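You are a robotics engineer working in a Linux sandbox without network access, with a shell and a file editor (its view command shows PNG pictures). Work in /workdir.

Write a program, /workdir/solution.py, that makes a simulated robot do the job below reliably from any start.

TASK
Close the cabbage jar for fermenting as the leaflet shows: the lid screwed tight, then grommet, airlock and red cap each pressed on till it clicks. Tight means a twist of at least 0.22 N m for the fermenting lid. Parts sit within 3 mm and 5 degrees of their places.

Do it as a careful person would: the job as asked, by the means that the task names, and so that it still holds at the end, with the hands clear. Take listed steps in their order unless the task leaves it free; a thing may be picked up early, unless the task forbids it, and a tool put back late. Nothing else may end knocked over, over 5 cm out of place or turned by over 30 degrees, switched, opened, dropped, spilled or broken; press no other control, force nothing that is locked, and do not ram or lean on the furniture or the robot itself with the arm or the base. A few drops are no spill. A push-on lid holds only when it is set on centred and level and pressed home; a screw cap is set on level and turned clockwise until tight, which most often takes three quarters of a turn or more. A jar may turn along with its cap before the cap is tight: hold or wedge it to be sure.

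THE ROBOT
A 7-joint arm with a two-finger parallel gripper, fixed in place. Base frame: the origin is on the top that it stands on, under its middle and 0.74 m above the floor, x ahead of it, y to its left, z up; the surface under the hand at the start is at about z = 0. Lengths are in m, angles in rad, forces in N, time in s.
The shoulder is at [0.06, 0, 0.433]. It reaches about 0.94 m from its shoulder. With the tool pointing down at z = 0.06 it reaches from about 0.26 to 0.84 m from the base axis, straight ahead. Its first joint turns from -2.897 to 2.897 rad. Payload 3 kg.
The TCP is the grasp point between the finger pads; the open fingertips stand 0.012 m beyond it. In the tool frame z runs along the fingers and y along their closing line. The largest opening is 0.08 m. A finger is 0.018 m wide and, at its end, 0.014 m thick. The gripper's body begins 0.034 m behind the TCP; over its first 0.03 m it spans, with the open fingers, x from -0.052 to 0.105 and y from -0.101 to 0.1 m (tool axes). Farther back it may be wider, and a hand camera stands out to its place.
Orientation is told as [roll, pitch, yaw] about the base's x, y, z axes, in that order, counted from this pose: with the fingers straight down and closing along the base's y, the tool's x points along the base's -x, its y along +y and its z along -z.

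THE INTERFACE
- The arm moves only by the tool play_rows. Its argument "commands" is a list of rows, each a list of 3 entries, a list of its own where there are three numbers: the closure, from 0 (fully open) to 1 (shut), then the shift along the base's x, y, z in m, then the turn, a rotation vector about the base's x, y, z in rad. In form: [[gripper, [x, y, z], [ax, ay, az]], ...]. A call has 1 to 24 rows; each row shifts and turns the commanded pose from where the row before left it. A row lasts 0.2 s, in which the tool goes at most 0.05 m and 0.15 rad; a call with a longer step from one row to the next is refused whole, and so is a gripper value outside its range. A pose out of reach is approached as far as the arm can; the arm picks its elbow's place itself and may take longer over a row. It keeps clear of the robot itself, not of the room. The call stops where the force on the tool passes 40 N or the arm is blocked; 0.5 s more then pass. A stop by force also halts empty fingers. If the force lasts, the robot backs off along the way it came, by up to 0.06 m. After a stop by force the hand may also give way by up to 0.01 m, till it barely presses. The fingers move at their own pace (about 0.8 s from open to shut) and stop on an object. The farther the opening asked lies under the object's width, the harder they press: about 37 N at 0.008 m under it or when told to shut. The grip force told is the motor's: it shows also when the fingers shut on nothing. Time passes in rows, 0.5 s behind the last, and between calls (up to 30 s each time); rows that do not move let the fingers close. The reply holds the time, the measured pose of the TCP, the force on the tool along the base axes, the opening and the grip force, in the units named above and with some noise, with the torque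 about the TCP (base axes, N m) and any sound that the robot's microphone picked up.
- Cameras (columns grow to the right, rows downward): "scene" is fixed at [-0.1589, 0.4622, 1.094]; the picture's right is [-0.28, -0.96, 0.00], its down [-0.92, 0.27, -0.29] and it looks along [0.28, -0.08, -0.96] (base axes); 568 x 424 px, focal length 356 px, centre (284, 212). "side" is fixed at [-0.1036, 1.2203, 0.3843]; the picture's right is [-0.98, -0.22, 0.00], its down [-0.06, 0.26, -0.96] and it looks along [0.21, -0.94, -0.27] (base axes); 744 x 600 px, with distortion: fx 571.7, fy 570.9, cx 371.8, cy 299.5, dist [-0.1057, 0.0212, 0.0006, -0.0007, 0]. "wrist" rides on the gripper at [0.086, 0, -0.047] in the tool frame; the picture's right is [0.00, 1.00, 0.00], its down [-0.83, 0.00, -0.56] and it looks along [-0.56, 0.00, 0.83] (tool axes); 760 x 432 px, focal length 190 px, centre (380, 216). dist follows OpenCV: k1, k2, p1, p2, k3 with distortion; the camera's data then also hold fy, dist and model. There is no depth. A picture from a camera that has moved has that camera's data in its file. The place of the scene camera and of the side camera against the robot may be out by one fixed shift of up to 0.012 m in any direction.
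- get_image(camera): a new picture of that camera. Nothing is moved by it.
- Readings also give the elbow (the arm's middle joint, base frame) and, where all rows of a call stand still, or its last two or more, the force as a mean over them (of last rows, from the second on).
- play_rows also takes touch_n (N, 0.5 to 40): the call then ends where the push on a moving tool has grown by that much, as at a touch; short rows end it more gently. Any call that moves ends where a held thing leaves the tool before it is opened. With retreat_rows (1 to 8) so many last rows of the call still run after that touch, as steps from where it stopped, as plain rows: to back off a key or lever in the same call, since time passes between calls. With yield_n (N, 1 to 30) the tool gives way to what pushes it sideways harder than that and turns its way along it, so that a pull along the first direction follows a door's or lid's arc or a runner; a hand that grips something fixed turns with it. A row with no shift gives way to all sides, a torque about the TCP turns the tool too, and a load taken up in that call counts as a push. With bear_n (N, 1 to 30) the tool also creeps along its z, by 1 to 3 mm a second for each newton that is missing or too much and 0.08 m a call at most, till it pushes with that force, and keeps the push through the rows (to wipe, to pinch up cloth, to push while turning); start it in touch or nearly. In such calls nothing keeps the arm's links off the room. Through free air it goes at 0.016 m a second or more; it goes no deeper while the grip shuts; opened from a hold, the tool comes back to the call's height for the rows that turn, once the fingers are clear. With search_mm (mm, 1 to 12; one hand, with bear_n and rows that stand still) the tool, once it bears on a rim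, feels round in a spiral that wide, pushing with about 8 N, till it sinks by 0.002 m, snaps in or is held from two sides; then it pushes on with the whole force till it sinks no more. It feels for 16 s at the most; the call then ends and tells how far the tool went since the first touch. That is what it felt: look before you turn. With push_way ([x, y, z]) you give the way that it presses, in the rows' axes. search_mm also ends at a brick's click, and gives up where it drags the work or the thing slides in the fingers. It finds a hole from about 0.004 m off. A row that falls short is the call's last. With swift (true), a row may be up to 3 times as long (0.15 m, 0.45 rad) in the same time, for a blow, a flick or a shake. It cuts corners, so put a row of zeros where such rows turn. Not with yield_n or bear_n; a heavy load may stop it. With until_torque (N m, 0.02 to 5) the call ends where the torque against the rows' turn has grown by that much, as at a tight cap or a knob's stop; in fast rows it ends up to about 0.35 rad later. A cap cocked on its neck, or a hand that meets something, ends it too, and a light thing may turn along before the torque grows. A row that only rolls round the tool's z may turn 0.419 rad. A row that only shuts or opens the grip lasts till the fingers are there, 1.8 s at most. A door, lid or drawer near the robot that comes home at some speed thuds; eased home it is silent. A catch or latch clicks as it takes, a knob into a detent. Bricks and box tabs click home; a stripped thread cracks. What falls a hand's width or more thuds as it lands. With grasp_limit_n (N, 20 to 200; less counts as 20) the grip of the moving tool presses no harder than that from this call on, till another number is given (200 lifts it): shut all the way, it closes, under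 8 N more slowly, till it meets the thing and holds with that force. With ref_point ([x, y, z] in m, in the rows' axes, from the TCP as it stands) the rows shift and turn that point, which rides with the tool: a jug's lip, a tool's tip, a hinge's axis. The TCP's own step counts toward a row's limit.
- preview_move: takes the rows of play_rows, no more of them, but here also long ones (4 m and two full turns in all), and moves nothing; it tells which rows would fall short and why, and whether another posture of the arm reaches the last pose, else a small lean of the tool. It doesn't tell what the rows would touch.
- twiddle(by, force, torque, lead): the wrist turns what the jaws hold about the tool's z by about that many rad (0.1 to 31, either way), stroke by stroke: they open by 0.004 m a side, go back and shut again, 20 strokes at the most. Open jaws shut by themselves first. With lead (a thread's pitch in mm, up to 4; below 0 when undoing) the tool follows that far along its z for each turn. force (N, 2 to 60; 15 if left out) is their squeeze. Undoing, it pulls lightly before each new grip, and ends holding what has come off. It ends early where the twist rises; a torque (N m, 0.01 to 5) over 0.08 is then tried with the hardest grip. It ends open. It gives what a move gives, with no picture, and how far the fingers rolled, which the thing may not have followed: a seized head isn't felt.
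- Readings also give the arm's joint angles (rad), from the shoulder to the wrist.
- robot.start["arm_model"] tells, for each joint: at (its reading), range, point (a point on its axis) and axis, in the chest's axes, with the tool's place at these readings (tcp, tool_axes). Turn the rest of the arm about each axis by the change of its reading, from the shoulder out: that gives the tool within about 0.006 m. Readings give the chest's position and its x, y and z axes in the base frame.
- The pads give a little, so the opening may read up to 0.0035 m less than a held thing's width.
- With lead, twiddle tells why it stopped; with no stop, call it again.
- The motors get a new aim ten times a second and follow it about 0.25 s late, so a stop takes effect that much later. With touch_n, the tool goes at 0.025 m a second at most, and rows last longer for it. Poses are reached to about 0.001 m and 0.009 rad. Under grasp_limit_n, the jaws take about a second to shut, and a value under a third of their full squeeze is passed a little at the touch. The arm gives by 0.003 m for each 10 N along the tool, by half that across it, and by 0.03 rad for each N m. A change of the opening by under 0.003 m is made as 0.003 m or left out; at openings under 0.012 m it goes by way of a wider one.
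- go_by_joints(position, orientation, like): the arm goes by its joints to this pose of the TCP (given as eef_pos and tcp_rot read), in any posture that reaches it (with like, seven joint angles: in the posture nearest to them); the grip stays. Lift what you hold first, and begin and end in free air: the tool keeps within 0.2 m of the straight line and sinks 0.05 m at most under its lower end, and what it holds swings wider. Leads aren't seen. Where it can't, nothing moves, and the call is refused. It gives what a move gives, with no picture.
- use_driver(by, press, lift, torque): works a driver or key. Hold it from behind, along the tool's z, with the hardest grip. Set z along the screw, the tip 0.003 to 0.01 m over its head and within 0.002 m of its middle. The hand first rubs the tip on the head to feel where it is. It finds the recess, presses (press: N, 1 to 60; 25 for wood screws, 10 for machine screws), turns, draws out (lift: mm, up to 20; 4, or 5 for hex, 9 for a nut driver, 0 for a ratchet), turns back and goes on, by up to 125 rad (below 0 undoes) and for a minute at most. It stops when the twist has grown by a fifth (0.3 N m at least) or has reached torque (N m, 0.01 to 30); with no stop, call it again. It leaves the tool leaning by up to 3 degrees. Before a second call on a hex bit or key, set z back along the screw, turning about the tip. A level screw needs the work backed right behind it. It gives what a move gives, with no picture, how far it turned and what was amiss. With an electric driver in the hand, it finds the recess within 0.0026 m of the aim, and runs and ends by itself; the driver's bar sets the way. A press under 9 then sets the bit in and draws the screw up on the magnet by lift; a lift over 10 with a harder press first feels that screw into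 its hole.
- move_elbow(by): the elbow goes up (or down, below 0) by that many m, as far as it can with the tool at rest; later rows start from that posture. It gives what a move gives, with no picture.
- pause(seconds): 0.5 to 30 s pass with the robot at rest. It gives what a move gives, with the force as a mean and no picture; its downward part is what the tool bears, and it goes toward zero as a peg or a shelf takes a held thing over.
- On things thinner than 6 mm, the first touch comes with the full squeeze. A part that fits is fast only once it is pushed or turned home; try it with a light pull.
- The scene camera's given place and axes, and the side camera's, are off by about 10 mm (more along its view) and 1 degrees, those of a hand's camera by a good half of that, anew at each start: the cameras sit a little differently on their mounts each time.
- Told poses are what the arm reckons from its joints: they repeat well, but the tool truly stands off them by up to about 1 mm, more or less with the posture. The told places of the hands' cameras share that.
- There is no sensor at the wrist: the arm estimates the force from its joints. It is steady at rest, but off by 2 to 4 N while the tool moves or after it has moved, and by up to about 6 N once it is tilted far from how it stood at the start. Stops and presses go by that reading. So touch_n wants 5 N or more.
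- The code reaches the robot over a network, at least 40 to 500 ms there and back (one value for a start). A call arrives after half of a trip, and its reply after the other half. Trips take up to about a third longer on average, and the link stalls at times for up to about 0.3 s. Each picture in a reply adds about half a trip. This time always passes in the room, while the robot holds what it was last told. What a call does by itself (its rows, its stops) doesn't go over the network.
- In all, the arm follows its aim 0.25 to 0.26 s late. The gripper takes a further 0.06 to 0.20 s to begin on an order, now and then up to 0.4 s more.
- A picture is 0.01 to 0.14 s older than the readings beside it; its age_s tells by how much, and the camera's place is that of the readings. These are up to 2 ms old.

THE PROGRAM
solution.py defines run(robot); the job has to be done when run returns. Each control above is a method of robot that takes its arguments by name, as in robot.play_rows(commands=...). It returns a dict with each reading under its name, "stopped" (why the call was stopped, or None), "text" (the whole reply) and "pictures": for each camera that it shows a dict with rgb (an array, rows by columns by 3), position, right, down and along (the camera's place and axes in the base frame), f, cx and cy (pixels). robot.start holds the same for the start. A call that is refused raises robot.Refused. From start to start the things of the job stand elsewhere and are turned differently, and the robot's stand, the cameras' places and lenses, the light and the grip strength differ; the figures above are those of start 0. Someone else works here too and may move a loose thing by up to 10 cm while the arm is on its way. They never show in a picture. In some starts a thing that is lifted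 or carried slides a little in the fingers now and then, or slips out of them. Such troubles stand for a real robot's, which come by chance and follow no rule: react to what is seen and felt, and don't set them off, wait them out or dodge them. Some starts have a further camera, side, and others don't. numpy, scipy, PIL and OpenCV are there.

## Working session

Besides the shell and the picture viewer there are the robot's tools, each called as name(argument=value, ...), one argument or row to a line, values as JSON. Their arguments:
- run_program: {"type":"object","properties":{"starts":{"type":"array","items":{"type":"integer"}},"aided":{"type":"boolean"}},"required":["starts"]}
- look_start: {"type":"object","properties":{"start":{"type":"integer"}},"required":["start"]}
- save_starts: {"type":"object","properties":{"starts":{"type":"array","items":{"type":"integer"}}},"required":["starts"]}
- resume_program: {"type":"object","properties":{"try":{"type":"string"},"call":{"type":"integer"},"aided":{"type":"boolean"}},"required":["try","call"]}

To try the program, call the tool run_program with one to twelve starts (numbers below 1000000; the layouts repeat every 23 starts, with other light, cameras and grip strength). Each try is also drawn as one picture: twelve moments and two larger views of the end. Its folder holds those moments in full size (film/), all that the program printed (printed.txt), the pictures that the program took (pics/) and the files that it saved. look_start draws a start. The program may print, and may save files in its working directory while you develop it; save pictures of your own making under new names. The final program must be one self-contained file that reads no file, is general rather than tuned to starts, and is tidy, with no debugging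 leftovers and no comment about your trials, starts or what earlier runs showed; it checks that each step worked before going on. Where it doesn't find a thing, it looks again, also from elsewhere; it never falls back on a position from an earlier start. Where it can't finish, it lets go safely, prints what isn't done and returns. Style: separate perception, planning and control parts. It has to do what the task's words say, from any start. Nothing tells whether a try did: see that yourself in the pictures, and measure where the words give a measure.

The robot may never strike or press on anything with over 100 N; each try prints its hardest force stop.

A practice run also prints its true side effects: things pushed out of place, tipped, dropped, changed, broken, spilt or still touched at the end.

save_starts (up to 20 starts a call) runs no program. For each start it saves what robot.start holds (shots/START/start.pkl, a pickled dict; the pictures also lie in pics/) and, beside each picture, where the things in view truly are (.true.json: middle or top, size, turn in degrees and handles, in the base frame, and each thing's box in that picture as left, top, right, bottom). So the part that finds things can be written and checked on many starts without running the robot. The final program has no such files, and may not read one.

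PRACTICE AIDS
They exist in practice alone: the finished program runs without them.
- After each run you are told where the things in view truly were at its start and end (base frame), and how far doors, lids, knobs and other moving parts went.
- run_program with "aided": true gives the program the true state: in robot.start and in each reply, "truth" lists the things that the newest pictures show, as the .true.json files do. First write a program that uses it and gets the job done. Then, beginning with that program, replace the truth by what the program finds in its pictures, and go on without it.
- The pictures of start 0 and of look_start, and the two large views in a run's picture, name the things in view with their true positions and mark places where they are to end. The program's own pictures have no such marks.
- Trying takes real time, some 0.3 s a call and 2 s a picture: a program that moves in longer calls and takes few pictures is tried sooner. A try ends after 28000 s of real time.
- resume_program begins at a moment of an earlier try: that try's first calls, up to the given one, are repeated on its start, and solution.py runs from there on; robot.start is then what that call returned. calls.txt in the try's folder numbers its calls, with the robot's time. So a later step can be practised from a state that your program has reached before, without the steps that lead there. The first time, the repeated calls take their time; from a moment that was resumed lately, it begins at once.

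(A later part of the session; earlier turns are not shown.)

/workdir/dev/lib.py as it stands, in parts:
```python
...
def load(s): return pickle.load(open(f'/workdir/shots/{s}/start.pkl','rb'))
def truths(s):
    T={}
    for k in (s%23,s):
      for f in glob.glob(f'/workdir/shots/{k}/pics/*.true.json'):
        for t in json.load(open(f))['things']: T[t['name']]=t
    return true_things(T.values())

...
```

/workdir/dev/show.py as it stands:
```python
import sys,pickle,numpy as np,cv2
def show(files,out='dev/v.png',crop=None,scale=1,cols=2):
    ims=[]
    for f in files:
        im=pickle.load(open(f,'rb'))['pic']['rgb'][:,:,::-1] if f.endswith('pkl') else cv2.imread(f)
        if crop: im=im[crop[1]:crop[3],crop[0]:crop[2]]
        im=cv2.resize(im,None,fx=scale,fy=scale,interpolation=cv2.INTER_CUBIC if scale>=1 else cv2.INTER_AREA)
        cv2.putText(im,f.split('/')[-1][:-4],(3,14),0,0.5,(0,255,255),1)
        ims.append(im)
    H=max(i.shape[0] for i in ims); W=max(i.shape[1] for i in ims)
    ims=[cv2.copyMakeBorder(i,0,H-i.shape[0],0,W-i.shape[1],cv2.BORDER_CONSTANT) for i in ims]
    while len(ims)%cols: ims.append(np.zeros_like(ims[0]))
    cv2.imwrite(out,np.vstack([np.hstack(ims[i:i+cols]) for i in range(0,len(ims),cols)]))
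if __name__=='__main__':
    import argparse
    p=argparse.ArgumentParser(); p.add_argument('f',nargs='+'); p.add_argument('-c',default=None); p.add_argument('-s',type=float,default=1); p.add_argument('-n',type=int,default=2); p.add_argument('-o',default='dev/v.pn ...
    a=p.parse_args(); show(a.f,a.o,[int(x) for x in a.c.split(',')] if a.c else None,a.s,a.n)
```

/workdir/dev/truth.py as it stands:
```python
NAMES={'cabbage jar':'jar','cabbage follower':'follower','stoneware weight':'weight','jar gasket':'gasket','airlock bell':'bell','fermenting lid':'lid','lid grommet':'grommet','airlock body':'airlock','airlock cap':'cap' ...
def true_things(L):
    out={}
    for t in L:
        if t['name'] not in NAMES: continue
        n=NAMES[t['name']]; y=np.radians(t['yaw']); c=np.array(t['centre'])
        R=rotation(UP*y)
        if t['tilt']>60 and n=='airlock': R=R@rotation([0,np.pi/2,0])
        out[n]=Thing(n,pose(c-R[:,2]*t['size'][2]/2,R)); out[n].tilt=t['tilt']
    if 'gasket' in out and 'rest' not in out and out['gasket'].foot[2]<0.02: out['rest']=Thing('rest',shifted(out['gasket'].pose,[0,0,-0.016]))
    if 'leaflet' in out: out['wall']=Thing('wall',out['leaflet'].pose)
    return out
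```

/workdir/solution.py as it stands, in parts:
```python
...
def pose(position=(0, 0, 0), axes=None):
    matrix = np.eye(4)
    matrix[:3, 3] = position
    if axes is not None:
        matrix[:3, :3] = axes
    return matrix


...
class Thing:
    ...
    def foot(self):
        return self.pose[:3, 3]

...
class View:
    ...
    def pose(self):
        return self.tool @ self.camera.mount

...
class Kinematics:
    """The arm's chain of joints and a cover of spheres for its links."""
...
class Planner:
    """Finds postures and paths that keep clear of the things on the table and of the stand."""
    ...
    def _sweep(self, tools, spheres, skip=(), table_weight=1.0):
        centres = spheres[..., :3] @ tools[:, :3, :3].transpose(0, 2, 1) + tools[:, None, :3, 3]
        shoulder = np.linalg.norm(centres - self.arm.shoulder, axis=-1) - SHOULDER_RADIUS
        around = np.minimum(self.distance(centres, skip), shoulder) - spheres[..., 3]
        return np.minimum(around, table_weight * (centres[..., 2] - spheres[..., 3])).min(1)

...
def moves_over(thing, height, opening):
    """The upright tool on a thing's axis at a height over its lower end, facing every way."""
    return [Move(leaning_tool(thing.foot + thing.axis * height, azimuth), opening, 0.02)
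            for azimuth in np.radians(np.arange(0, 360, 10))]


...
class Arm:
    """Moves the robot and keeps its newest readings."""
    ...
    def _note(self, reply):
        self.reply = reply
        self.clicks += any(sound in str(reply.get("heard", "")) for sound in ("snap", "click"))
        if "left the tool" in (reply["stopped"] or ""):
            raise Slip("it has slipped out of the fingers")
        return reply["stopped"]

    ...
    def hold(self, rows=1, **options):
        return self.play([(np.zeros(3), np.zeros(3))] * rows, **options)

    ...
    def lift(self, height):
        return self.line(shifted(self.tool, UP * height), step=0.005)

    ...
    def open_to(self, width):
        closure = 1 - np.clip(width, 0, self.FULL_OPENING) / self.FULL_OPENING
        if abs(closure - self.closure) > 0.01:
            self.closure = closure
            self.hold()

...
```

```bash
cd /workdir; cat > dev/probe_screw.py <<'EOF'
def run(robot):
    arm=Arm(robot); Z=np.zeros(3)
    def T():
        o=robot.get_image(camera='wrist'); t={NAMES.get(t['name']):t for t in o['truth']}
        return [(k,t[k]['centre'],t[k]['yaw']) for k in ('jar','lid') if k in t]
    def rep(tag): r=arm.reply; print(tag,r['clock'],r['eef_pos'],r['tcp_rot'][2],r['contact_force'],(r['stopped'] or '')[:50],r.get('heard') or '',np.round(arm.joints,2),r.get('fingers rolled'),r.get('strokes'),r['gripper_width'])
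    arm.lift(0.002); rep('start')
    for by in (0.5,1.0,1.5,1.5,1.0,3.0,1.5,1.5):
        r=robot.twiddle(by=by,force=15,torque=0.4,lead=4); arm._note(r); rep('twiddle %s'%by)
    print(T())
EOF
cat src/*.py dev/truth.py dev/probe_screw.py > solution.py
cat > dev/room.py <<'EOF'
exec(open('/workdir/dev/lib.py').read())
for s in range(23):
    T=truths(s); st=load(s)
    if 'leaflet' in T: T['wall']=Thing('wall',T['leaflet'].pose)
    P=Planner(Kinematics(st),T); lid=Thing('lid',pose([*T['jar'].foot[:2],0.134])); T['lid']=lid
    tools=np.array([m.tool for m in moves_over(lid,0.035,0.05)])
    room=P._sweep(tools,P.body,skip=('lid','jar'))
    print(s,'min room %.3f'%room.min(),'blocked',int((room<0.01).sum()),'of 36', 'leaflet' in T)
EOF
python3 dev/room.py
```

```text
0 min room 0.164 blocked 0 of 36 True
1 min room 0.175 blocked 0 of 36 True
2 min room 0.178 blocked 0 of 36 False
3 min room 0.098 blocked 0 of 36 True
4 min room 0.117 blocked 0 of 36 True
5 min room 0.194 blocked 0 of 36 True
6 min room 0.187 blocked 0 of 36 False
7 min room 0.197 blocked 0 of 36 False
8 min room 0.124 blocked 0 of 36 False
9 min room 0.139 blocked 0 of 36 False
10 min room 0.181 blocked 0 of 36 False
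11 min room 0.191 blocked 0 of 36 False
12 min room 0.181 blocked 0 of 36 False
13 min room 0.171 blocked 0 of 36 False
14 min room 0.199 blocked 0 of 36 False
15 min room 0.170 blocked 0 of 36 False
16 min room 0.153 blocked 0 of 36 False
17 min room 0.198 blocked 0 of 36 False
18 min room 0.120 blocked 0 of 36 True
19 min room 0.141 blocked 0 of 36 False
20 min room 0.125 blocked 0 of 36 True
21 min room 0.148 blocked 0 of 36 False
22 min room 0.171 blocked 0 of 36 False
```

resume_program(
  try="runs/029_start8",
  call=241,
  aided=true,
)

```text
start 8: the program ran to its end; ended at 499 s after 10 calls; force stops 0; side effects: none; picture: runs/042_start8/film.png
truly, at the start (base frame, m): cabbage jar middle [0.312, 0.211, 0.075], turned -96.0 degrees; cabbage follower middle [0.111, 0.304, 0.023], turned -75.0 degrees; stoneware weight middle [0.267, 0.59, 0.014], turned -105.0 degrees; jar gasket middle [0.424, 0.463, 0.018], turned -84.0 degrees; airlock bell middle [0.281, -0.156, 0.018], turned 53.0 degrees; fermenting lid middle [0.377, 0.035, 0.019], turned -95.0 degrees; lid grommet middle [0.22, -0.211, 0.009], turned -138.0 degrees; airlock body middle [0.452, 0.205, 0.018], turned -119.0 degrees; airlock cap middle [0.434, -0.127, 0.006], turned -17.0 degrees; gasket rest middle [0.424, 0.463, 0.008], turned -84.0 degrees
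truly, at the end (base frame, m): cabbage jar middle [0.313, 0.21, 0.075], turned -104.0 degrees; cabbage follower middle [0.316, 0.211, 0.115], turned -119.0 degrees; stoneware weight middle [0.317, 0.211, 0.111], turned -141.0 degrees; jar gasket middle [0.314, 0.21, 0.132], turned -6.0 degrees; airlock bell middle [0.281, -0.156, 0.018], turned 53.0 degrees; fermenting lid middle [0.313, 0.21, 0.153], turned 119.0 degrees; lid grommet middle [0.22, -0.211, 0.009], turned -138.0 degrees; airlock body middle [0.452, 0.205, 0.018], turned -119.0 degrees; airlock cap middle [0.434, -0.127, 0.006], turned -17.0 degrees; airlock block middle [0.26, -0.01, 0.012], turned -90.0 degrees; gasket rest middle [0.423, 0.463, 0.008], turned -84.0 degrees
start 386.8 [0.3139, 0.2099, 0.1763] -2.967 [-0.6, 1.1, -0.5]   [ 0.72  0.03 -0.02  2.93  0.02  0.18 -2.64] None None 0.0501
twiddle 0.5 392.8 [0.3139, 0.21, 0.1758] 2.819 [1.2, 0.9, -0.3]   [ 0.74  0.03 -0.04  2.94  0.02  0.17 -2.14] 0.506 1 0.0585
twiddle 1.0 399.7 [0.3139, 0.2102, 0.1752] 1.82 [0.0, 1.2, -0.4]   [ 0.78  0.04 -0.09  2.93  0.    0.17 -1.13] 0.995 1 0.0585
twiddle 1.5 407.6 [0.314, 0.2099, 0.1743] 0.319 [1.1, 0.8, -0.4]   [ 0.86  0.04 -0.16  2.93  0.03  0.17  0.35] 1.501 2 0.0585
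twiddle 1.5 422.2 [0.3139, 0.2097, 0.1734] -0.14 [0.8, 1.4, 0.2]   [ 0.85  0.04 -0.15  2.93  0.01  0.16  0.82] 1.501 2 0.0585
twiddle 1.0 437.4 [0.3144, 0.2097, 0.1729] -0.074 [0.2, 1.1, -0.2]   [ 0.8   0.05 -0.11  2.93  0.    0.16  0.76] 0.995 2 0.0585
twiddle 3.0 454.4 [0.314, 0.2098, 0.1708] -0.981 [0.5, 1.4, 1.1]   [ 0.82  0.06 -0.12  2.93  0.04  0.16  1.65] 3.002 2 0.0585
twiddle 1.5 485.0 [0.3142, 0.21, 0.1697] -0.265 [0.3, 0.9, -0.7] the twist at the wrist rose to the torque asked fo  [ 0.7   0.06 -0.    2.93  0.    0.15  0.95] 1.047 3 0.0585
twiddle 1.5 498.2 [0.314, 0.21, 0.1695] -0.298 [1.0, 2.1, 0.5] the twist at the wrist rose to the torque asked fo  [ 0.7   0.06 -0.01  2.93 -0.01  0.15  1.  ] 0.017 2 0.0576
[('jar', [0.313, 0.21, 0.075], -104.0), ('lid', [0.313, 0.21, 0.153], 119.0)]
```

```bash
cd /workdir; cat runs/02[5-9]_start*/printed.txt runs/03*/printed.txt | grep -o "HEARD.*" | sed 's/ t [0-9.]*//' | sort | uniq -c; cat dev/sum.py; for s in 9 6; do echo == $s; awk '/^take grommet/{f=1} /^take airlock/{f=0} f' runs/029_start$s/printed.txt | head -32 | cut -c1-170; done
```

```text
      6 HEARD pop
      1 HEARD pop 874.3 [0.4262, 0.1515, 0.2713] [0.3, 1.0, 0.0]
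     32 HEARD snap
      1 HEARD snap, pop
      5 HEARD thud
import sys,glob,re
for d in sorted(glob.glob(f'/workdir/runs/{sys.argv[1]}_start*'),key=lambda x:int(x.split('start')[1])):
    t=open(d+'/printed.txt').read().splitlines()
    print(d.split('/')[-1], '|', ' | '.join(l[:90] for l in t if re.match(r'(\w+: |Stopped|The jar|Traceback|\w*Error)',l) or 'REFUSED' in l or '40 N' in l or 'thud' in l or 'crack' in l))
== 9
take grommet t 445.5 [ 0.4483 -0.1425  0.1815]
   stop t 449.1 [0.4737, -0.1318, 0.1956] [-2.5, -0.6, 0.2] the held thing left the tool; the commanded pose is now the measured o
grommet: it has slipped out of the fingers; looking again
recover grommet t 449.1 [ 0.4737 -0.1318  0.1956]
find_again grommet t 452.7 [ 0.4723 -0.134   0.2445]
  find grommet (array([ 0.342, -0.131,  0.009]), 'err [-0.5  0.5 -0.1] tilt 0/0')
take grommet t 468.9 [ 0.3901 -0.1495  0.2196]
  pic 52 fit grommet  conf 0.57 moved [-0.2  0.2  0. ] err [-0.6  0.7 -0.1] tilt 0/0 w 0.0370 ff 0.0
  pic 53 fit grommet  conf 0.63 moved [-0.2  0.1  0. ] err [-0.8  0.8 -0.1] tilt 0/0 w 0.0370 ff 0.0
  pic 54 fit grommet HELD conf 0.50 moved [-1.2 -0.8  0. ] err [-2.  -0.1 -0.1] tilt 0/0 w 0.0215 ff 1.9
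set_down t 499.8 [ 0.3381 -0.1275  0.0943]
   HEARD thud t 505.3
  pic 55 fit grommet HELD conf 0.01 moved [ 0.1 -0.1  0.3] err [-513.   332.3   69.1] tilt 0/64 w 0.0210 ff 0.1
grommet: it is not in the hand; looking again
recover grommet t 519.3 [ 0.3626 -0.3645  0.0941]
find_again grommet t 523.3 [ 0.3625 -0.3646  0.1438]
  find grommet None
  find grommet None
grommet: it is not in sight; looking again
recover grommet t 556.4 [0.0726 0.4128 0.4198]
find_again grommet t 559.4 [0.0722 0.4132 0.4696]
  find grommet None
  find grommet None
grommet: it is not in sight; looking again
recover grommet t 588.1 [ 0.0729 -0.4131  0.4205]
find_again grommet t 591.2 [ 0.0725 -0.413   0.4698]
  find grommet None
  find grommet None
grommet: it is not in sight; looking again
recover grommet t 618.5 [0.0729 0.4138 0.42  ]
find_again grommet t 621.7 [0.073  0.414  0.4701]
  find grommet None
== 6
take grommet t 387.7 [0.4302 0.5449 0.1818]
  pic 41 fit grommet  conf 0.70 moved [0.1 0.9 0. ] err [-0.8 -0.1 -0.1] tilt 0/0 w 0.0445 ff 0.0
  pic 42 fit grommet  conf 0.81 moved [0.1 0.2 0. ] err [-0.7  0.1 -0.1] tilt 0/0 w 0.0445 ff 0.1
  pic 43 fit grommet HELD conf 0.56 moved [-0.3  0.3  0. ] err [-0.8  0.4 -0.1] tilt 0/0 w 0.0212 ff 2.6
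set_on_jar grommet t 414.6 [0.2752 0.5641 0.0915]
   stop t 415.9 [0.2784, 0.5723, 0.169] [-0.5, 4.7, 6.1] the held thing left the tool; the commanded pose is now the measured o
grommet: it has slipped out of the fingers; looking again
recover grommet t 415.9 [0.2784 0.5723 0.169 ]
   HEARD thud t 416.9
find_again grommet t 419.7 [0.2773 0.5696 0.2155]
  find grommet (array([0.279, 0.57 , 0.009]), 'err [-0.3 -0.7 -0.1] tilt 0/0')
take grommet t 431.8 [0.2778 0.5722 0.22  ]
  pic 47 fit grommet  conf 0.73 moved [-0.1  0.7  0. ] err [-0.3 -0.  -0.1] tilt 0/0 w 0.0446 ff 0.1
  pic 48 fit grommet  conf 0.81 moved [0.1 0.2 0. ] err [-0.2  0.2 -0.1] tilt 0/0 w 0.0446 ff 0.0
  pic 49 fit grommet HELD conf 0.58 moved [-0.3 -0.2  0. ] err [-0.5 -0.  -0.2] tilt 0/0 w 0.0214 ff 2.4
set_on_jar grommet t 455.4 [0.2794 0.571  0.0916]
  pic 50 fit grommet HELD conf 0.67 moved [-0.3  0.6 -0.9] err [-1.9  0.5 -1.9] tilt 0/0 w 0.0214 ff 1.3
  pic 50 fit lid  conf 0.60 moved [-1.4  0.7  0. ] err [-0.1 -0.5 -0.4] tilt 0/0 w 0.0214 ff 1.3
  pic 51 fit grommet HELD conf 0.80 moved [ 1.1 -0.6  0.5] err [-0.3 -0.  -1. ] tilt 1/0 w 0.0245 ff 13.2
  pic 51 fit lid  conf 0.59 moved [-0.  -0.1  0. ] err [-0.1 -0.6 -0.4] tilt 0/0 w 0.0245 ff 13.2
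   stop t 475.2 [0.4273, 0.5439, 0.1843] [-1.7, 0.8, 0.7] stopped in row 7: the force on the tool changed by as much as was aske
let_go t 475.2 [0.4273 0.5439 0.1843]
inspect grommet t 478.1 [0.4274 0.5433 0.214 ]
  pic 53 fit lid  conf 0.56 moved [-0.3  0.7  0. ] err [-0.4  0.  -0.4] tilt 0/0 w 0.0799 ff 0.1
  pic 53 find_near grommet conf [0.71] (array([-0.7,  0.1, -0.6]), 'err [-0.9  0.2 -0.7] tilt 1/0')
press_home grommet t 491.5 [0.4292 0.5434 0.241 ]
   stop t 500.0 [0.4282, 0.5447, 0.1936] [-0.6, -0.8, 1.1] stopped in row 8: the force on the tool changed by as much as was aske
   bear {'bear_n': 10} [0.4285, 0.5449, 0.1934] [-3.3, -2.6, 10.1]
   bear {'bear_n': 16} [0.4285, 0.545, 0.1933] [-2.9, -5.2, 15.7]
   HEARD snap t 505.3
   bear {'bear_n': 22} [0.4291, 0.5447, 0.1922] [-4.4, -6.3, 21.6]
   bear {'bear_n': 27} [0.4292, 0.545, 0.1922] [-5.3, -9.6, 26.1]
```

```bash
cd /workdir; for s in 10; do echo == $s; awk '/^take weight/{f=1} /^take lid/{f=0} f' runs/029_start$s/printed.txt | head -75 | cut -c1-150; done; grep -h -B3 "left the tool\|held thing" runs/02[5-9]_start*/printed.txt | grep "stop t\|HELD" | cut -c1-130 | head -60
```

```text
== 10
take weight t 140.7 [ 0.4037 -0.1394  0.2099]
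  pic 19 fit weight  conf 0.56 moved [1.9 0.2 0. ] err [ 0.1 -1.2  0. ] tilt 0/0 w 0.0518 ff 0.0
  pic 20 fit weight  conf 0.51 moved [ 0.1 -0.3  0. ] err [ 0.1 -1.5  0. ] tilt 0/0 w 0.0518 ff 0.1
  pic 21 fit weight HELD conf 0.41 moved [-0.2  0.   0. ] err [ 1.  -1.5 -0. ] tilt 0/0 w 0.0394 ff 36.3
   stop t 159.3 [0.1755, -0.2122, 0.05] [-1.2, -0.1, 1.0] stopped in row 4: the held thing left the tool; the commanded pose is 
weight: it has slipped out of the fingers; looking again
recover weight t 159.3 [ 0.1755 -0.2122  0.05  ]
find_again weight t 163.1 [ 0.1751 -0.2123  0.0998]
  find weight (array([ 0.173, -0.21 ,  0.014]), 'err [-0.1 -0.5  0. ] tilt 0/0')
take weight t 175.2 [ 0.2648 -0.3194  0.2204]
  pic 25 fit weight  conf 0.67 moved [ 0.7 -1.   0. ] err [ 0.7 -1.5  0. ] tilt 0/0 w 0.0520 ff 0.1
  pic 26 fit weight  conf 0.50 moved [0.1 0.2 0. ] err [ 0.8 -1.3  0. ] tilt 0/0 w 0.0520 ff 0.1
  pic 27 fit weight HELD conf 0.43 moved [0.4 0.3 0. ] err [ 1.1 -1.1 -0. ] tilt 0/0 w 0.0394 ff 35.8
set_down t 199.6 [ 0.1748 -0.2126  0.1021]
  pic 28 fit weight HELD conf 0.45 moved [ 0.3 -0.9  1.1] err [1.  0.  1.7] tilt 2/0 w 0.0389 ff 36.2
   stop t 217.8 [0.4214, 0.2017, 0.0321] [0.9, 0.0, -2.0] stopped in row 11: the force on the tool changed by as much as was ask
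let_go t 217.8 [0.4214 0.2017 0.0321]
find_again weight t 222.7 [0.421  0.2018 0.1019]
  find weight (array([0.42 , 0.199, 0.014]), 'err [ 0.  -0.5  0. ] tilt 0/0')
take weight t 236.2 [0.4205 0.1984 0.2197]
  pic 32 fit weight  conf 0.58 moved [-0.1 -0.1  0. ] err [-0.1 -0.6  0. ] tilt 0/0 w 0.0599 ff 0.1
  pic 33 fit weight  conf 0.42 moved [-0.1 -0.6  0. ] err [-0.2 -1.2  0. ] tilt 0/0 w 0.0599 ff 0.0
  pic 34 fit weight HELD conf 0.44 moved [ 0.5 -1.2  0. ] err [ 0.1 -0.  -0.1] tilt 0/0 w 0.0398 ff 36.3
set_on_jar weight t 261.1 [0.4205 0.1978 0.0995]
   HEARD thud t 262.9
   stop t 262.9 [0.4264, 0.2012, 0.2036] [-0.4, -0.5, 0.6] the held thing left the tool; the commanded pose is now the measured o
weight: it has slipped out of the fingers; looking again
recover weight t 262.9 [0.4264 0.2012 0.2036]
find_again weight t 266.7 [0.4262 0.2006 0.2526]
  find weight (array([0.427, 0.2  , 0.014]), 'err [ 0.7 -0.3  0. ] tilt 0/0')
take weight t 287.6 [0.4266 0.2007 0.22  ]
  pic 38 fit weight  conf 0.59 moved [-0.1  0.2  0. ] err [ 0.6 -0.1  0. ] tilt 0/0 w 0.0596 ff 0.1
  pic 39 fit weight  conf 0.42 moved [ 0.  -0.2  0. ] err [ 0.6 -0.3  0. ] tilt 0/0 w 0.0596 ff 0.0
  pic 40 fit weight HELD conf 0.47 moved [-0.1 -0.4  0. ] err [ 0.4  0.2 -0.1] tilt 0/0 w 0.0394 ff 36.4
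set_on_jar weight t 308.0 [0.4262 0.1995 0.0991]
  pic 41 fit weight HELD conf 0.74 moved [ 0.9 -0.2  1.7] err [ 0.3 -0.5  2. ] tilt 1/0 w 0.0391 ff 36.2
  pic 41 fit jar  conf 0.54 moved [0.  0.1 0. ] err [ 0.4 -0.6  0. ] tilt 0/0 w 0.0391 ff 36.2
  pic 42 fit weight HELD conf 0.74 moved [-0.2  0.  -0.5] err [ 0.4 -0.5  1.2] tilt 1/0 w 0.0391 ff 36.2
  pic 42 fit jar  conf 0.54 moved [0.1 0.4 0. ] err [ 0.5 -0.2  0. ] tilt 0/0 w 0.0391 ff 36.2
   stop t 329.5 [0.4043, -0.1393, 0.1258] [-0.1, 0.3, -3.6] stopped in row 7: the force on the tool changed by as much as was aske
let_go t 329.5 [ 0.4043 -0.1393  0.1258]
inspect weight t 334.3 [ 0.4044 -0.1398  0.2008]
  pic 44 fit jar  conf 0.57 moved [-0.1 -0.4  0. ] err [ 0.4 -0.7  0. ] tilt 0/0 w 0.0799 ff 0.1
  pic 44 find_near weight conf [0.76] (array([ 0.8,  0.8, -0. ]), 'err [ 0.3 -0.8  0.5] tilt 1/0')
take gasket t 352.0 [ 0.4032 -0.1393  0.2096]
  pic 45 fit gasket  conf 0.59 moved [ 1.6 -0.9  0. ] err [ 1.3 -0.8  0.3] tilt 0/0 w 0.0272 ff 0.1
  pic 46 fit gasket  conf 0.44 moved [-2.8 -1.6  0. ] err [-1.5 -2.4  0.3] tilt 0/0 w 0.0272 ff 0.1
  pic 47 fit gasket HELD conf 0.57 moved [ 0.  -4.7  0. ] err [-0.5 -4.1  0.2] tilt 0/0 w 0.0058 ff 35.6
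set_on_jar gasket t 380.0 [0.1925 0.2319 0.0953]
   stop t 383.3 [0.3956, 0.0601, 0.1805] [0.0, 3.2, 0.2] the force on the tool passed its limit at 40 N (the readings are from 
gasket: the arm was stopped on its way (the force on the tool passed its limit at 40 N (the readings are from after the stop); the commanded pose is n
recover gasket t 383.3 [0.3956 0.0601 0.1805]
set_on_jar gasket t 386.0 [0.395  0.0597 0.2309]
  pic 48 fit gasket HELD conf 0.29 moved [-0.5  0.1  3. ] err [-4.6 -3.8  8.1] tilt 3/21 w 0.0058 ff 35.7
  pic 48 fit jar  conf 0.43 moved [ 0.8 -0.2  0. ] err [ 1.2 -0.9  0. ] tilt 0/0 w 0.0058 ff 35.7
  pic 49 fit gasket HELD conf 0.26 moved [ 0.3 -0.2  2.1] err [-1.6 -5.  -1.5] tilt 1/19 w 0.0054 ff 36.1
  pic 49 fit jar  conf 0.35 moved [0.1 0.3 0. ] err [ 1.3 -0.6  0. ] tilt 0/0 w 0.0054 ff 36.1
   stop t 400.3 [0.4193, -0.0688, 0.1648] [-2.2, -0.8, 1.0] stopped in row 6: the force on the tool changed by as much as was aske
   bear {'bear_n': 7, 'push_way': [0, 0, -1]} [0.4194, -0.0688, 0.1647] [-4.1, 0.0, 6.7]
   stop t 409.3 [0.4226, -0.0683, 0.1648] [-1.6, -1.3, -0.1] stopped in row 5: it sank and bears again, or is held from two sides; 
   bear {'bear_n': 7, 'push_way': [0, 0, -1], 'search_mm': 4} [0.4226, -0.0683, 0.1648] [-1.6, -1.3, -0.1]
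gasket: it caught on an edge; looking again
recover gasket t 409.3 [ 0.4226 -0.0683  0.1648]
find_jar_again gasket t 412.0 [ 0.4227 -0.068   0.2151]
  pic 51 fit jar  conf 0.55 moved [-1.3  1.5  0. ] err [-0.  -0.2  0. ] tilt 0/0 w 0.0056 ff 35.8
set_on_jar gasket t 431.7 [ 0.4045 -0.1396  0.2097]
  pic 52 fit gasket HELD conf 0.24 moved [ 0.1 -0.  -3.4] err [-2.  -4.   4.5] tilt 3/15 w 0.0054 ff 36.1
gasket: it is not in the hand; looking again
recover gasket t 441.6 [ 0.4187 -0.0668  0.1855]
find_jar_again gasket t 445.8 [ 0.4191 -0.0668  0.2358]
  pic 54 fit jar  conf 0.47 moved [0.  0.1 0. ] err [ 0. -0.  0.] tilt 0/0 w 0.0799 ff 0.0
  pic 54 find_near gasket conf [0.55] (array([ 0.4, -0.7, -0.9]), 'err [ -4.5  -4.7 -13.7] tilt 2/11')
  pic 56 fit bell HELD conf 0.64 moved [-0.3 -0.   0. ] err [-0.7 -0.  -0.5] tilt 0/0 w 0.0202 ff 18.1
   stop t 567.1 [0.3702, 0.0119, 0.0685] [-1.6, 0.2, -0.9] stopped in row 7: the held thing left the tool; the commanded pose is 
  pic 28 fit weight HELD conf 0.51 moved [0.1 0.3 0. ] err [ 0.7  0.4 -0.1] tilt 0/0 w 0.0394 ff 36.0
   stop t 197.3 [0.5194, 0.1003, 0.0484] [-0.5, 0.7, -0.4] stopped in row 5: the held thing left the tool; the commanded pose is 
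  pic 34 fit gasket HELD conf 0.55 moved [-1.5  2.7  0. ] err [-0.6  1.   0.2] tilt 0/0 w 0.0063 ff 37.9
   stop t 247.5 [0.2779, 0.7433, 0.1604] [-1.5, -0.3, -0.4] the held thing left the tool; the commanded pose is now the measured o
  pic 21 fit weight HELD conf 0.41 moved [-0.2  0.   0. ] err [ 1.  -1.5 -0. ] tilt 0/0 w 0.0394 ff 36.3
   stop t 159.3 [0.1755, -0.2122, 0.05] [-1.2, -0.1, 1.0] stopped in row 4: the held thing left the tool; the commanded pose is 
  pic 34 fit weight HELD conf 0.44 moved [ 0.5 -1.2  0. ] err [ 0.1 -0.  -0.1] tilt 0/0 w 0.0398 ff 36.3
   stop t 262.9 [0.4264, 0.2012, 0.2036] [-0.4, -0.5, 0.6] the held thing left the tool; the commanded pose is now the measured o
  pic 14 fit follower HELD conf 0.54 moved [0.7 0.2 0. ] err [ 0.7  0.6 -0.5] tilt 0/0 w 0.0154 ff 36.4
   stop t 82.0 [0.5789, 0.1262, 0.0839] [0.2, -0.2, 1.0] stopped in row 10: the held thing left the tool; the commanded pose is
  pic 68 fit airlock HELD conf 0.49 moved [ 0.  -0.2  0. ] err [ 14.3 -12.6  -0.2] tilt 90/90 w 0.0355 ff 17.6
   stop t 678.4 [0.8239, -0.2989, 0.0578] [0.7, 0.9, 1.5] stopped in row 9: the held thing left the tool; the commanded pose is 
  pic 43 fit grommet HELD conf 0.56 moved [-0.3  0.3  0. ] err [-0.8  0.4 -0.1] tilt 0/0 w 0.0212 ff 2.6
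   stop t 415.9 [0.2784, 0.5723, 0.169] [-0.5, 4.7, 6.1] the held thing left the tool; the commanded pose is now the measured o
  pic 38 fit lid HELD conf 0.50 moved [-0.1 -0.6  0. ] err [-1.2 -0.2 -0.4] tilt 0/0 w 0.0384 ff 33.9
   stop t 300.6 [0.3768, 0.0345, 0.0592] [0.2, 1.9, -0.9] stopped in row 5: the held thing left the tool; the commanded pose is 
  pic 62 fit lid HELD conf 0.62 moved [-0.1  0.2  0. ] err [-1.2 -0.3  0. ] tilt 0/0 w 0.0384 ff 33.9
   stop t 779.3 [0.3156, 0.2104, 0.2107] [0.4, 0.9, -0.4] stopped in row 1: the held thing left the tool; the commanded pose is 
   stop t 443.3 [0.4485, -0.1428, 0.168] [0.1, -0.8, 0.9] stopped in row 3: the torque grew by the amount asked; the commanded p
   stop t 449.1 [0.4737, -0.1318, 0.1956] [-2.5, -0.6, 0.2] the held thing left the tool; the commanded pose is now the measured o
```

```bash
cd /workdir; ls runs/029_start10/ runs/029_start10/film | head -40; awk '$2>372 && $2<388' runs/029_start10/calls.txt; awk '$2>404 && $2<416' runs/029_start6/calls.txt; cat dev/pics.sh; ls runs/029_start10/pics | sed -n 90,100p
```

```text
runs/029_start10/:
calls.txt
film
film.png
fits.pkl
pics
printed.txt
solution.py
state.pkl

runs/029_start10/film:
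00_0s.png
01_36s.png
02_92s.png
03_134s.png
04_191s.png
05_267s.png
06_371s.png
07_509s.png
08_699s.png
09_819s.png
10_957s.png
11_1078s.png
237 372.6 s play_rows
238 373.5 s play_rows
239 374.8 s play_rows
240 375.9 s play_rows
241 376.1 s get_image
242 380.0 s play_rows
243 381.5 s go_by_joints
244 383.3 s go_by_joints
245 386.0 s play_rows
246 387.5 s go_by_joints
275 404.3 s play_rows
276 405.2 s play_rows
277 405.3 s get_image
278 406.3 s play_rows
279 407.1 s play_rows
280 407.8 s play_rows
281 408.6 s play_rows
282 409.8 s play_rows
283 410.8 s play_rows
284 410.9 s get_image
285 414.6 s play_rows
286 415.9 s go_by_joints
#!/bin/bash
# pics.sh RUN "n n n" [show options]: the n-th wrist pictures of a run
r=$1; F=($(ls /workdir/runs/$r/pics/*_wrist.png | sort -V)); L=""; for n in $2; do L="$L ${F[$n]}"; done; shift 2; echo $L | xargs -n1 basename | tr '\n' ' '; python3 /workdir/dev/show.py $L "$@"
236_wrist.png
253_wrist.json
253_wrist.png
258_wrist.json
258_wrist.png
265_wrist.json
265_wrist.png
269_wrist.json
269_wrist.png
277_wrist.json
277_wrist.png
```

View /workdir/runs/029_start10/film.png

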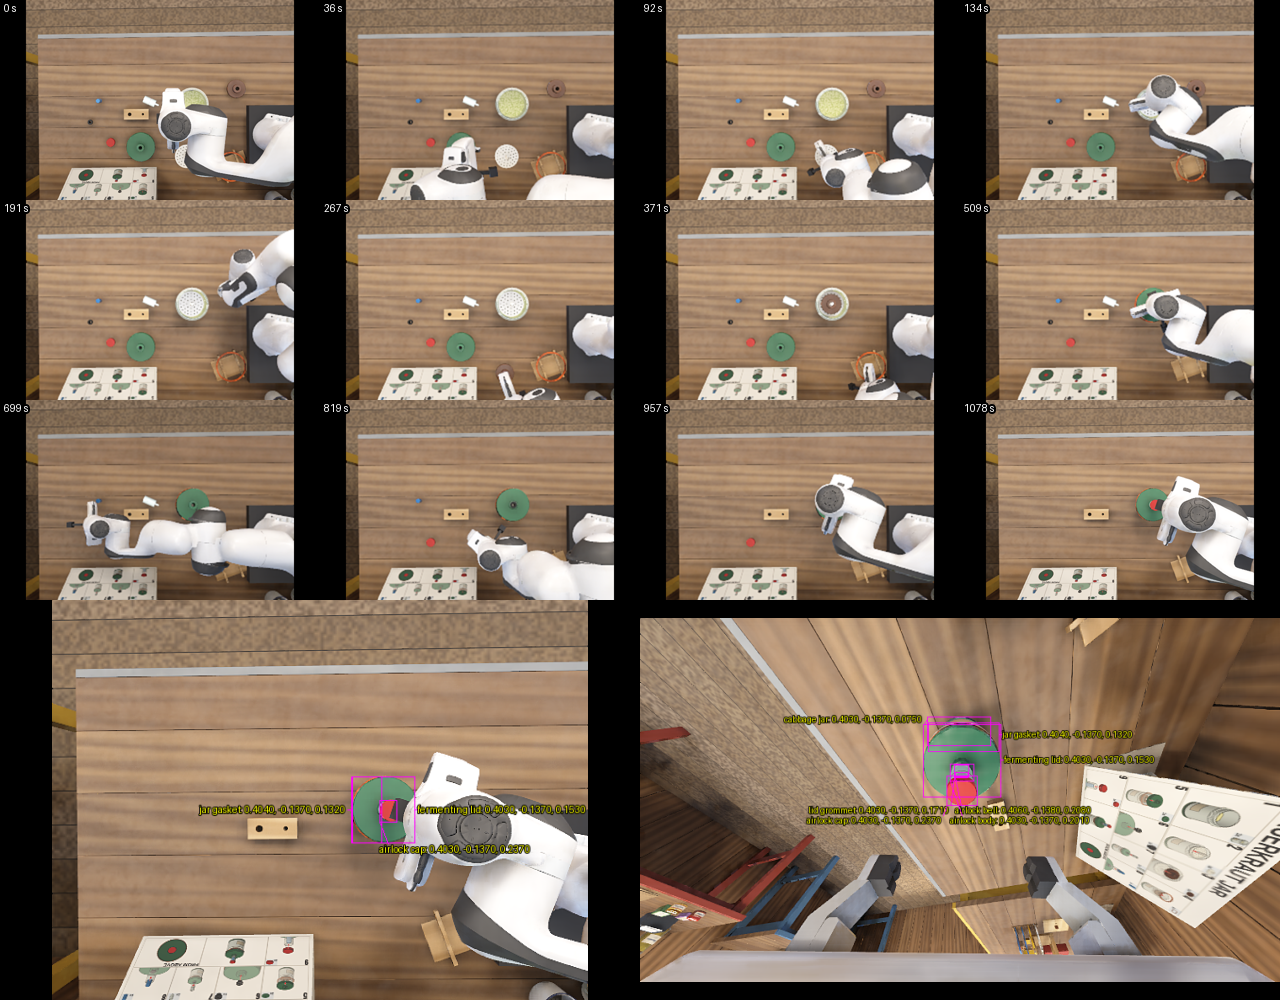

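```bash
cd /workdir; cat > dev/probe_a.py <<'EOF'
def run(robot):
    arm=Arm(robot)
    o=robot.get_image(camera='wrist')
    print(arm.reply['eef_pos'],arm.reply['tcp_rot'],arm.joints,[(t['name'],t['centre'],t['tilt'],t['yaw']) for t in o['truth'] if 'gasket' in t['name']])
    robot.get_image(camera='scene')
EOF
cat src/*.py dev/truth.py dev/probe_a.py > solution.py; ls runs/029_start10/pics | grep -c json; python3 -c "
import json
for n in (241,253): d=json.load(open('/workdir/runs/029_start10/pics/%d_wrist.json'%n)) if __import__('os').path.exists('/workdir/runs/029_start10/pics/%d_wrist.json'%n) else None; print(d)"
```

```text
100
None
{'position': [0.3904, -0.0664, 0.274], 'right': [0.9818, 0.1899, -0.0037], 'down': [0.177, -0.9077, 0.3805], 'along': [0.0689, -0.3742, -0.9248], 'f': 190.3, 'cx': 380.0, 'cy': 216.0, 'age_s': 0.027}
```

resume_program(
  try="runs/029_start10",
  call=243,
  aided=true,
)

```text
start 10: the program ran to its end; ended at 382 s after 2 calls; force stops 0; side effects: kraut gasket is still touched; picture: runs/043_start10/film.png
truly, at the start (base frame, m): cabbage jar middle [0.403, -0.139, 0.075], turned 86.0 degrees; cabbage follower middle [0.417, 0.119, 0.023], turned 19.0 degrees; stoneware weight middle [0.174, -0.209, 0.014], turned -97.0 degrees; jar gasket middle [0.204, 0.167, 0.018], turned 20.0 degrees; airlock bell middle [0.842, -0.157, 0.018], turned 144.0 degrees; fermenting lid middle [0.64, 0.07, 0.019], turned 0.0 degrees; lid grommet middle [0.887, -0.053, 0.009], turned -141.0 degrees; airlock body middle [0.587, -0.148, 0.018], turned -24.0 degrees; airlock cap middle [0.789, 0.048, 0.006], turned 120.0 degrees; airlock block middle [0.66, -0.09, 0.012], turned 0.0 degrees
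truly, at the end (base frame, m): cabbage jar middle [0.403, -0.139, 0.075], turned 86.0 degrees; cabbage follower middle [0.403, -0.14, 0.115], turned -91.0 degrees; stoneware weight middle [0.404, -0.139, 0.111], turned 0.0 degrees; jar gasket middle [0.211, 0.169, 0.133], turned 20.0 degrees; airlock bell middle [0.842, -0.157, 0.018], turned 144.0 degrees; fermenting lid middle [0.64, 0.07, 0.019], turned 0.0 degrees; lid grommet middle [0.887, -0.053, 0.009], turned -141.0 degrees; airlock body middle [0.587, -0.148, 0.018], turned -24.0 degrees; airlock cap middle [0.789, 0.048, 0.006], turned 120.0 degrees; gasket rest middle [0.205, 0.167, 0.008], turned 20.0 degrees; enamel mug middle [0.01, 0.34, 0.04], turned 40.0 degrees; jar of dilly beans middle [-0.13, 0.31, 0.083], turned 0.0 degrees
[0.1923, 0.2326, 0.1602] [-0.002, -0.422, -2.965] [ 0.3    0.065  0.653  2.897  0.499  0.555 -2.833] [('jar gasket', [0.211, 0.169, 0.133], 29, 20.0), ('gasket rest', [0.205, 0.167, 0.008], 0, 20.0)]
```

resume_program(
  try="runs/029_start10",
  call=244,
  aided=true,
)

```text
start 10: the program ran to its end; ended at 385 s after 2 calls; force stops 0; side effects: kraut gasket is still touched; picture: runs/044_start10/film.png
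truly, at the start (base frame, m): cabbage jar middle [0.403, -0.139, 0.075], turned 86.0 degrees; cabbage follower middle [0.417, 0.119, 0.023], turned 19.0 degrees; stoneware weight middle [0.174, -0.209, 0.014], turned -97.0 degrees; jar gasket middle [0.204, 0.167, 0.018], turned 20.0 degrees; airlock bell middle [0.842, -0.157, 0.018], turned 144.0 degrees; fermenting lid middle [0.64, 0.07, 0.019], turned 0.0 degrees; lid grommet middle [0.887, -0.053, 0.009], turned -141.0 degrees; airlock body middle [0.587, -0.148, 0.018], turned -24.0 degrees; airlock cap middle [0.789, 0.048, 0.006], turned 120.0 degrees; airlock block middle [0.66, -0.09, 0.012], turned 0.0 degrees
truly, at the end (base frame, m): cabbage jar middle [0.403, -0.139, 0.075], turned 85.0 degrees; cabbage follower middle [0.402, -0.138, 0.115], turned -102.0 degrees; stoneware weight middle [0.401, -0.138, 0.111], turned 0.0 degrees; jar gasket middle [0.408, -0.135, 0.182], turned 0.0 degrees; airlock bell middle [0.842, -0.157, 0.018], turned 144.0 degrees; fermenting lid middle [0.64, 0.07, 0.019], turned 0.0 degrees; lid grommet middle [0.887, -0.053, 0.009], turned -141.0 degrees; airlock body middle [0.587, -0.148, 0.018], turned -24.0 degrees; airlock cap middle [0.789, 0.048, 0.006], turned 120.0 degrees; airlock block middle [0.66, -0.09, 0.012], turned 0.0 degrees; gasket rest middle [0.205, 0.167, 0.008], turned 20.0 degrees
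[0.4191, -0.0676, 0.1904] [-0.007, -0.431, 2.972] [-0.246  0.176  0.058  2.534 -0.014  0.862 -3.147] [('jar gasket', [0.408, -0.135, 0.182], 7, 0.0), ('gasket rest', [0.205, 0.167, 0.008], 0, 20.0)]
```

```bash
cd /workdir; cat > dev/probe_a.py <<'EOF'
def run(robot):
    arm=Arm(robot)
    for w in (0.024,0.021,0.018,0.015,0.012):
        arm.open_to(w); arm.hold(3); o=robot.get_image(camera='wrist')
        print(w,arm.opening,arm.reply['finger_force'],[(t['centre'],t['size'],t['tilt']) for t in o['truth'] if 'grommet' in t['name']])
    arm.lift(0.05); o=robot.get_image(camera='wrist')
    print(w,arm.opening,arm.reply['finger_force'],[(t['centre'],t['size'],t['tilt']) for t in o['truth'] if 'grommet' in t['name']])
    print(arm.reply['text'])
EOF
cat src/*.py dev/truth.py dev/probe_a.py > solution.py; awk '$2>396 && $2<412' runs/029_start6/calls.txt
```

```text
271 397.6 s go_by_joints
272 398.9 s go_by_joints
273 399.9 s play_rows
274 400.0 s get_image
275 404.3 s play_rows
276 405.2 s play_rows
277 405.3 s get_image
278 406.3 s play_rows
279 407.1 s play_rows
280 407.8 s play_rows
281 408.6 s play_rows
282 409.8 s play_rows
283 410.8 s play_rows
284 410.9 s get_image
```

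resume_program(
  try="runs/029_start6",
  call=281,
  aided=true,
)

```text
start 6: the program ran to its end; ended at 424 s after 17 calls; force stops 0; side effects: kraut grommet is still touched; picture: runs/045_start6/film.png
truly, at the start (base frame, m): cabbage jar middle [0.43, 0.543, 0.075], turned 108.0 degrees; cabbage follower middle [0.166, 0.58, 0.023], turned 160.0 degrees; stoneware weight middle [0.192, 0.804, 0.014], turned -120.0 degrees; jar gasket middle [0.369, 0.743, 0.018], turned -90.0 degrees; airlock bell middle [0.26, 0.136, 0.018], turned -154.0 degrees; fermenting lid middle [0.392, 0.268, 0.019], turned 101.0 degrees; lid grommet middle [0.276, 0.564, 0.009], turned -154.0 degrees; airlock body middle [0.206, 0.41, 0.018], turned 28.0 degrees; airlock cap middle [0.45, 0.084, 0.006], turned -38.0 degrees; airlock block middle [0.26, 0.29, 0.012], turned -90.0 degrees
truly, at the end (base frame, m): cabbage jar middle [0.429, 0.544, 0.075], turned 108.0 degrees; cabbage follower middle [0.43, 0.544, 0.115], turned 139.0 degrees; stoneware weight middle [0.43, 0.544, 0.111], turned 34.0 degrees; jar gasket middle [0.43, 0.544, 0.132], turned -129.0 degrees; airlock bell middle [0.26, 0.136, 0.018], turned -154.0 degrees; fermenting lid middle [0.429, 0.544, 0.153], turned -60.0 degrees; lid grommet middle [0.276, 0.564, 0.059], turned -156.0 degrees; airlock body middle [0.206, 0.41, 0.018], turned 28.0 degrees; airlock cap middle [0.45, 0.084, 0.006], turned -38.0 degrees; gasket rest middle [0.369, 0.743, 0.008], turned -90.0 degrees; airlock block middle [0.26, 0.29, 0.012], turned -90.0 degrees
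0.024 0.0221 1.6 [([0.276, 0.564, 0.009], [0.025, 0.025, 0.018], 0)]
0.021 0.0211 1.8 [([0.276, 0.565, 0.009], [0.025, 0.025, 0.018], 0)]
0.018 0.0193 4.7 [([0.276, 0.564, 0.009], [0.025, 0.025, 0.018], 0)]
0.015 0.0167 9.1 [([0.276, 0.565, 0.01], [0.025, 0.025, 0.018], 0)]
0.012 0.0155 12.7 [([0.276, 0.565, 0.01], [0.025, 0.025, 0.018], 0)]
0.012 0.0155 13.1 [([0.276, 0.564, 0.059], [0.025, 0.025, 0.018], 0)]
clock: 423.5
eef_pos: [0.2752, 0.564, 0.0715]
tcp_rot: [-0.002, 0.0, 0.517]
contact_force: [-1.3, 0.2, -0.9]
wrist_torque: [-0.09, -0.21, -0.02]
gripper_width: 0.0155
finger_force: 13.1
joint angles: [1.204, 0.796, 0.002, 1.925, -0.007, 0.421, 0.696]
elbow: [0.162, 0.2648, 0.5949]
joints allow a turn about the tool's z of: [1.92, -5.061]
chest position: [0.0002, 0.0, 0.433]
chest axes: [[1.0, 0.0, 0.0], [0.0, 1.0, 0.0], [0.0, 0.0, 1.0]]
```

```bash
cd /workdir; cat dev/press.py; python3 - <<'EOF'
import glob,re,numpy as np
for d in sorted(glob.glob('/workdir/runs/029_start*')):
    out=[]; cur=None
    for l in open(d+'/printed.txt'):
        if l.startswith('press_home'): cur=l.split()[1]
        elif l.startswith(('take','screw','withdraw')): cur=None
        m=re.match(r"   bear \{'bear_n': (\d+)\} (\[.*?\]) (\[.*?\])",l)
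        if m and cur and int(m[1])==22:
            p=np.array(eval(m[2])); f=np.array(eval(m[3])); r=p[:2]-[0.06,0]; R=np.linalg.norm(r); r/=R; t=np.array([-r[1],r[0]])
            out.append('%s r%.2f %.2f/%.2f (%.0f)'%(cur[:3],R,f[:2]@r/f[2],f[:2]@t/f[2],f[2]))
    print(d[-8:],' | '.join(out))
EOF
```

```text
import sys,glob,re,numpy as np
np.set_printoptions(precision=1,suppress=True,linewidth=200)
for d in sorted(glob.glob(f'/workdir/runs/{sys.argv[1]}_start*'),key=lambda x:int(x.split('start')[1])):
    cur=None
    for l in open(d+'/printed.txt').read().splitlines()+['end']:
        if re.match(r'[a-z]',l):
            if cur: print(cur)
            cur=None
            if l.startswith('press_home'): cur='%3s %-4s'%(d.split('start')[1],l.split()[1][:4]); p0=None
        elif cur:
            v=[np.array(eval(x)) for x in re.findall(r'\[[^\]]*,[^\]]*\]',l)]
            if 'HEARD' in l: cur+=' '+l.split()[1].upper()+('+POP' if ', pop' in l else '')
            elif len(v)>=2 and (p0 is None or 'bear' in l):
                b=np.arctan2(v[0][1],v[0][0]); R=np.array([[np.cos(b),np.sin(b)],[-np.sin(b),np.cos(b)]])
                if p0 is None: p0=v[0]; cur+=' r%.2f'%np.hypot(*p0[:2])
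                f=R@v[1][:2]; m=R@(v[0]-p0)[:2]*1000
                cur+=' |%2.0f f%+.0f,%+.0f d%+.1f,%+.1f'%(v[1][2],*f,*m)
9_start0 gro r0.47 -0.37/-0.13 (22) | air r0.47 -0.30/-0.01 (22) | cap r0.47 -0.22/0.05 (21)
9_start1 gro r0.41 -0.36/0.01 (20) | air r0.41 -0.34/0.06 (22) | cap r0.42 -0.23/-0.00 (23)
_start10 gro r0.37 -0.28/-0.01 (23) | air r0.37 -0.26/-0.07 (21) | cap r0.37 -0.21/-0.05 (20)
9_start2 gro r0.37 -0.23/0.03 (23)
_start21 gro r0.43 -0.42/0.08 (24) | air r0.43 -0.27/-0.07 (25) | cap r0.43 -0.14/0.08 (21)
9_start3 gro r0.63 -0.43/-0.06 (23) | air r0.63 -0.25/-0.05 (22) | cap r0.64 -0.18/-0.02 (23)
9_start4 gro r0.39 -0.28/-0.01 (22)
9_start5 gro r0.58 -0.33/0.04 (20) | air r0.59 -0.28/-0.02 (21) | cap r0.59 -0.17/-0.03 (22)
9_start6 gro r0.66 -0.36/0.01 (22) | air r0.66 -0.32/0.08 (22) | cap r0.66 -0.13/0.07 (21)
9_start7 gro r0.39 -0.17/0.02 (22) | air r0.39 -0.14/0.01 (22) | cap r0.39 -0.22/0.03 (23)
9_start8 gro r0.33 -0.02/-0.02 (21) | air r0.33 -0.07/-0.01 (22) | cap r0.33 -0.13/-0.00 (23)
9_start9 
```

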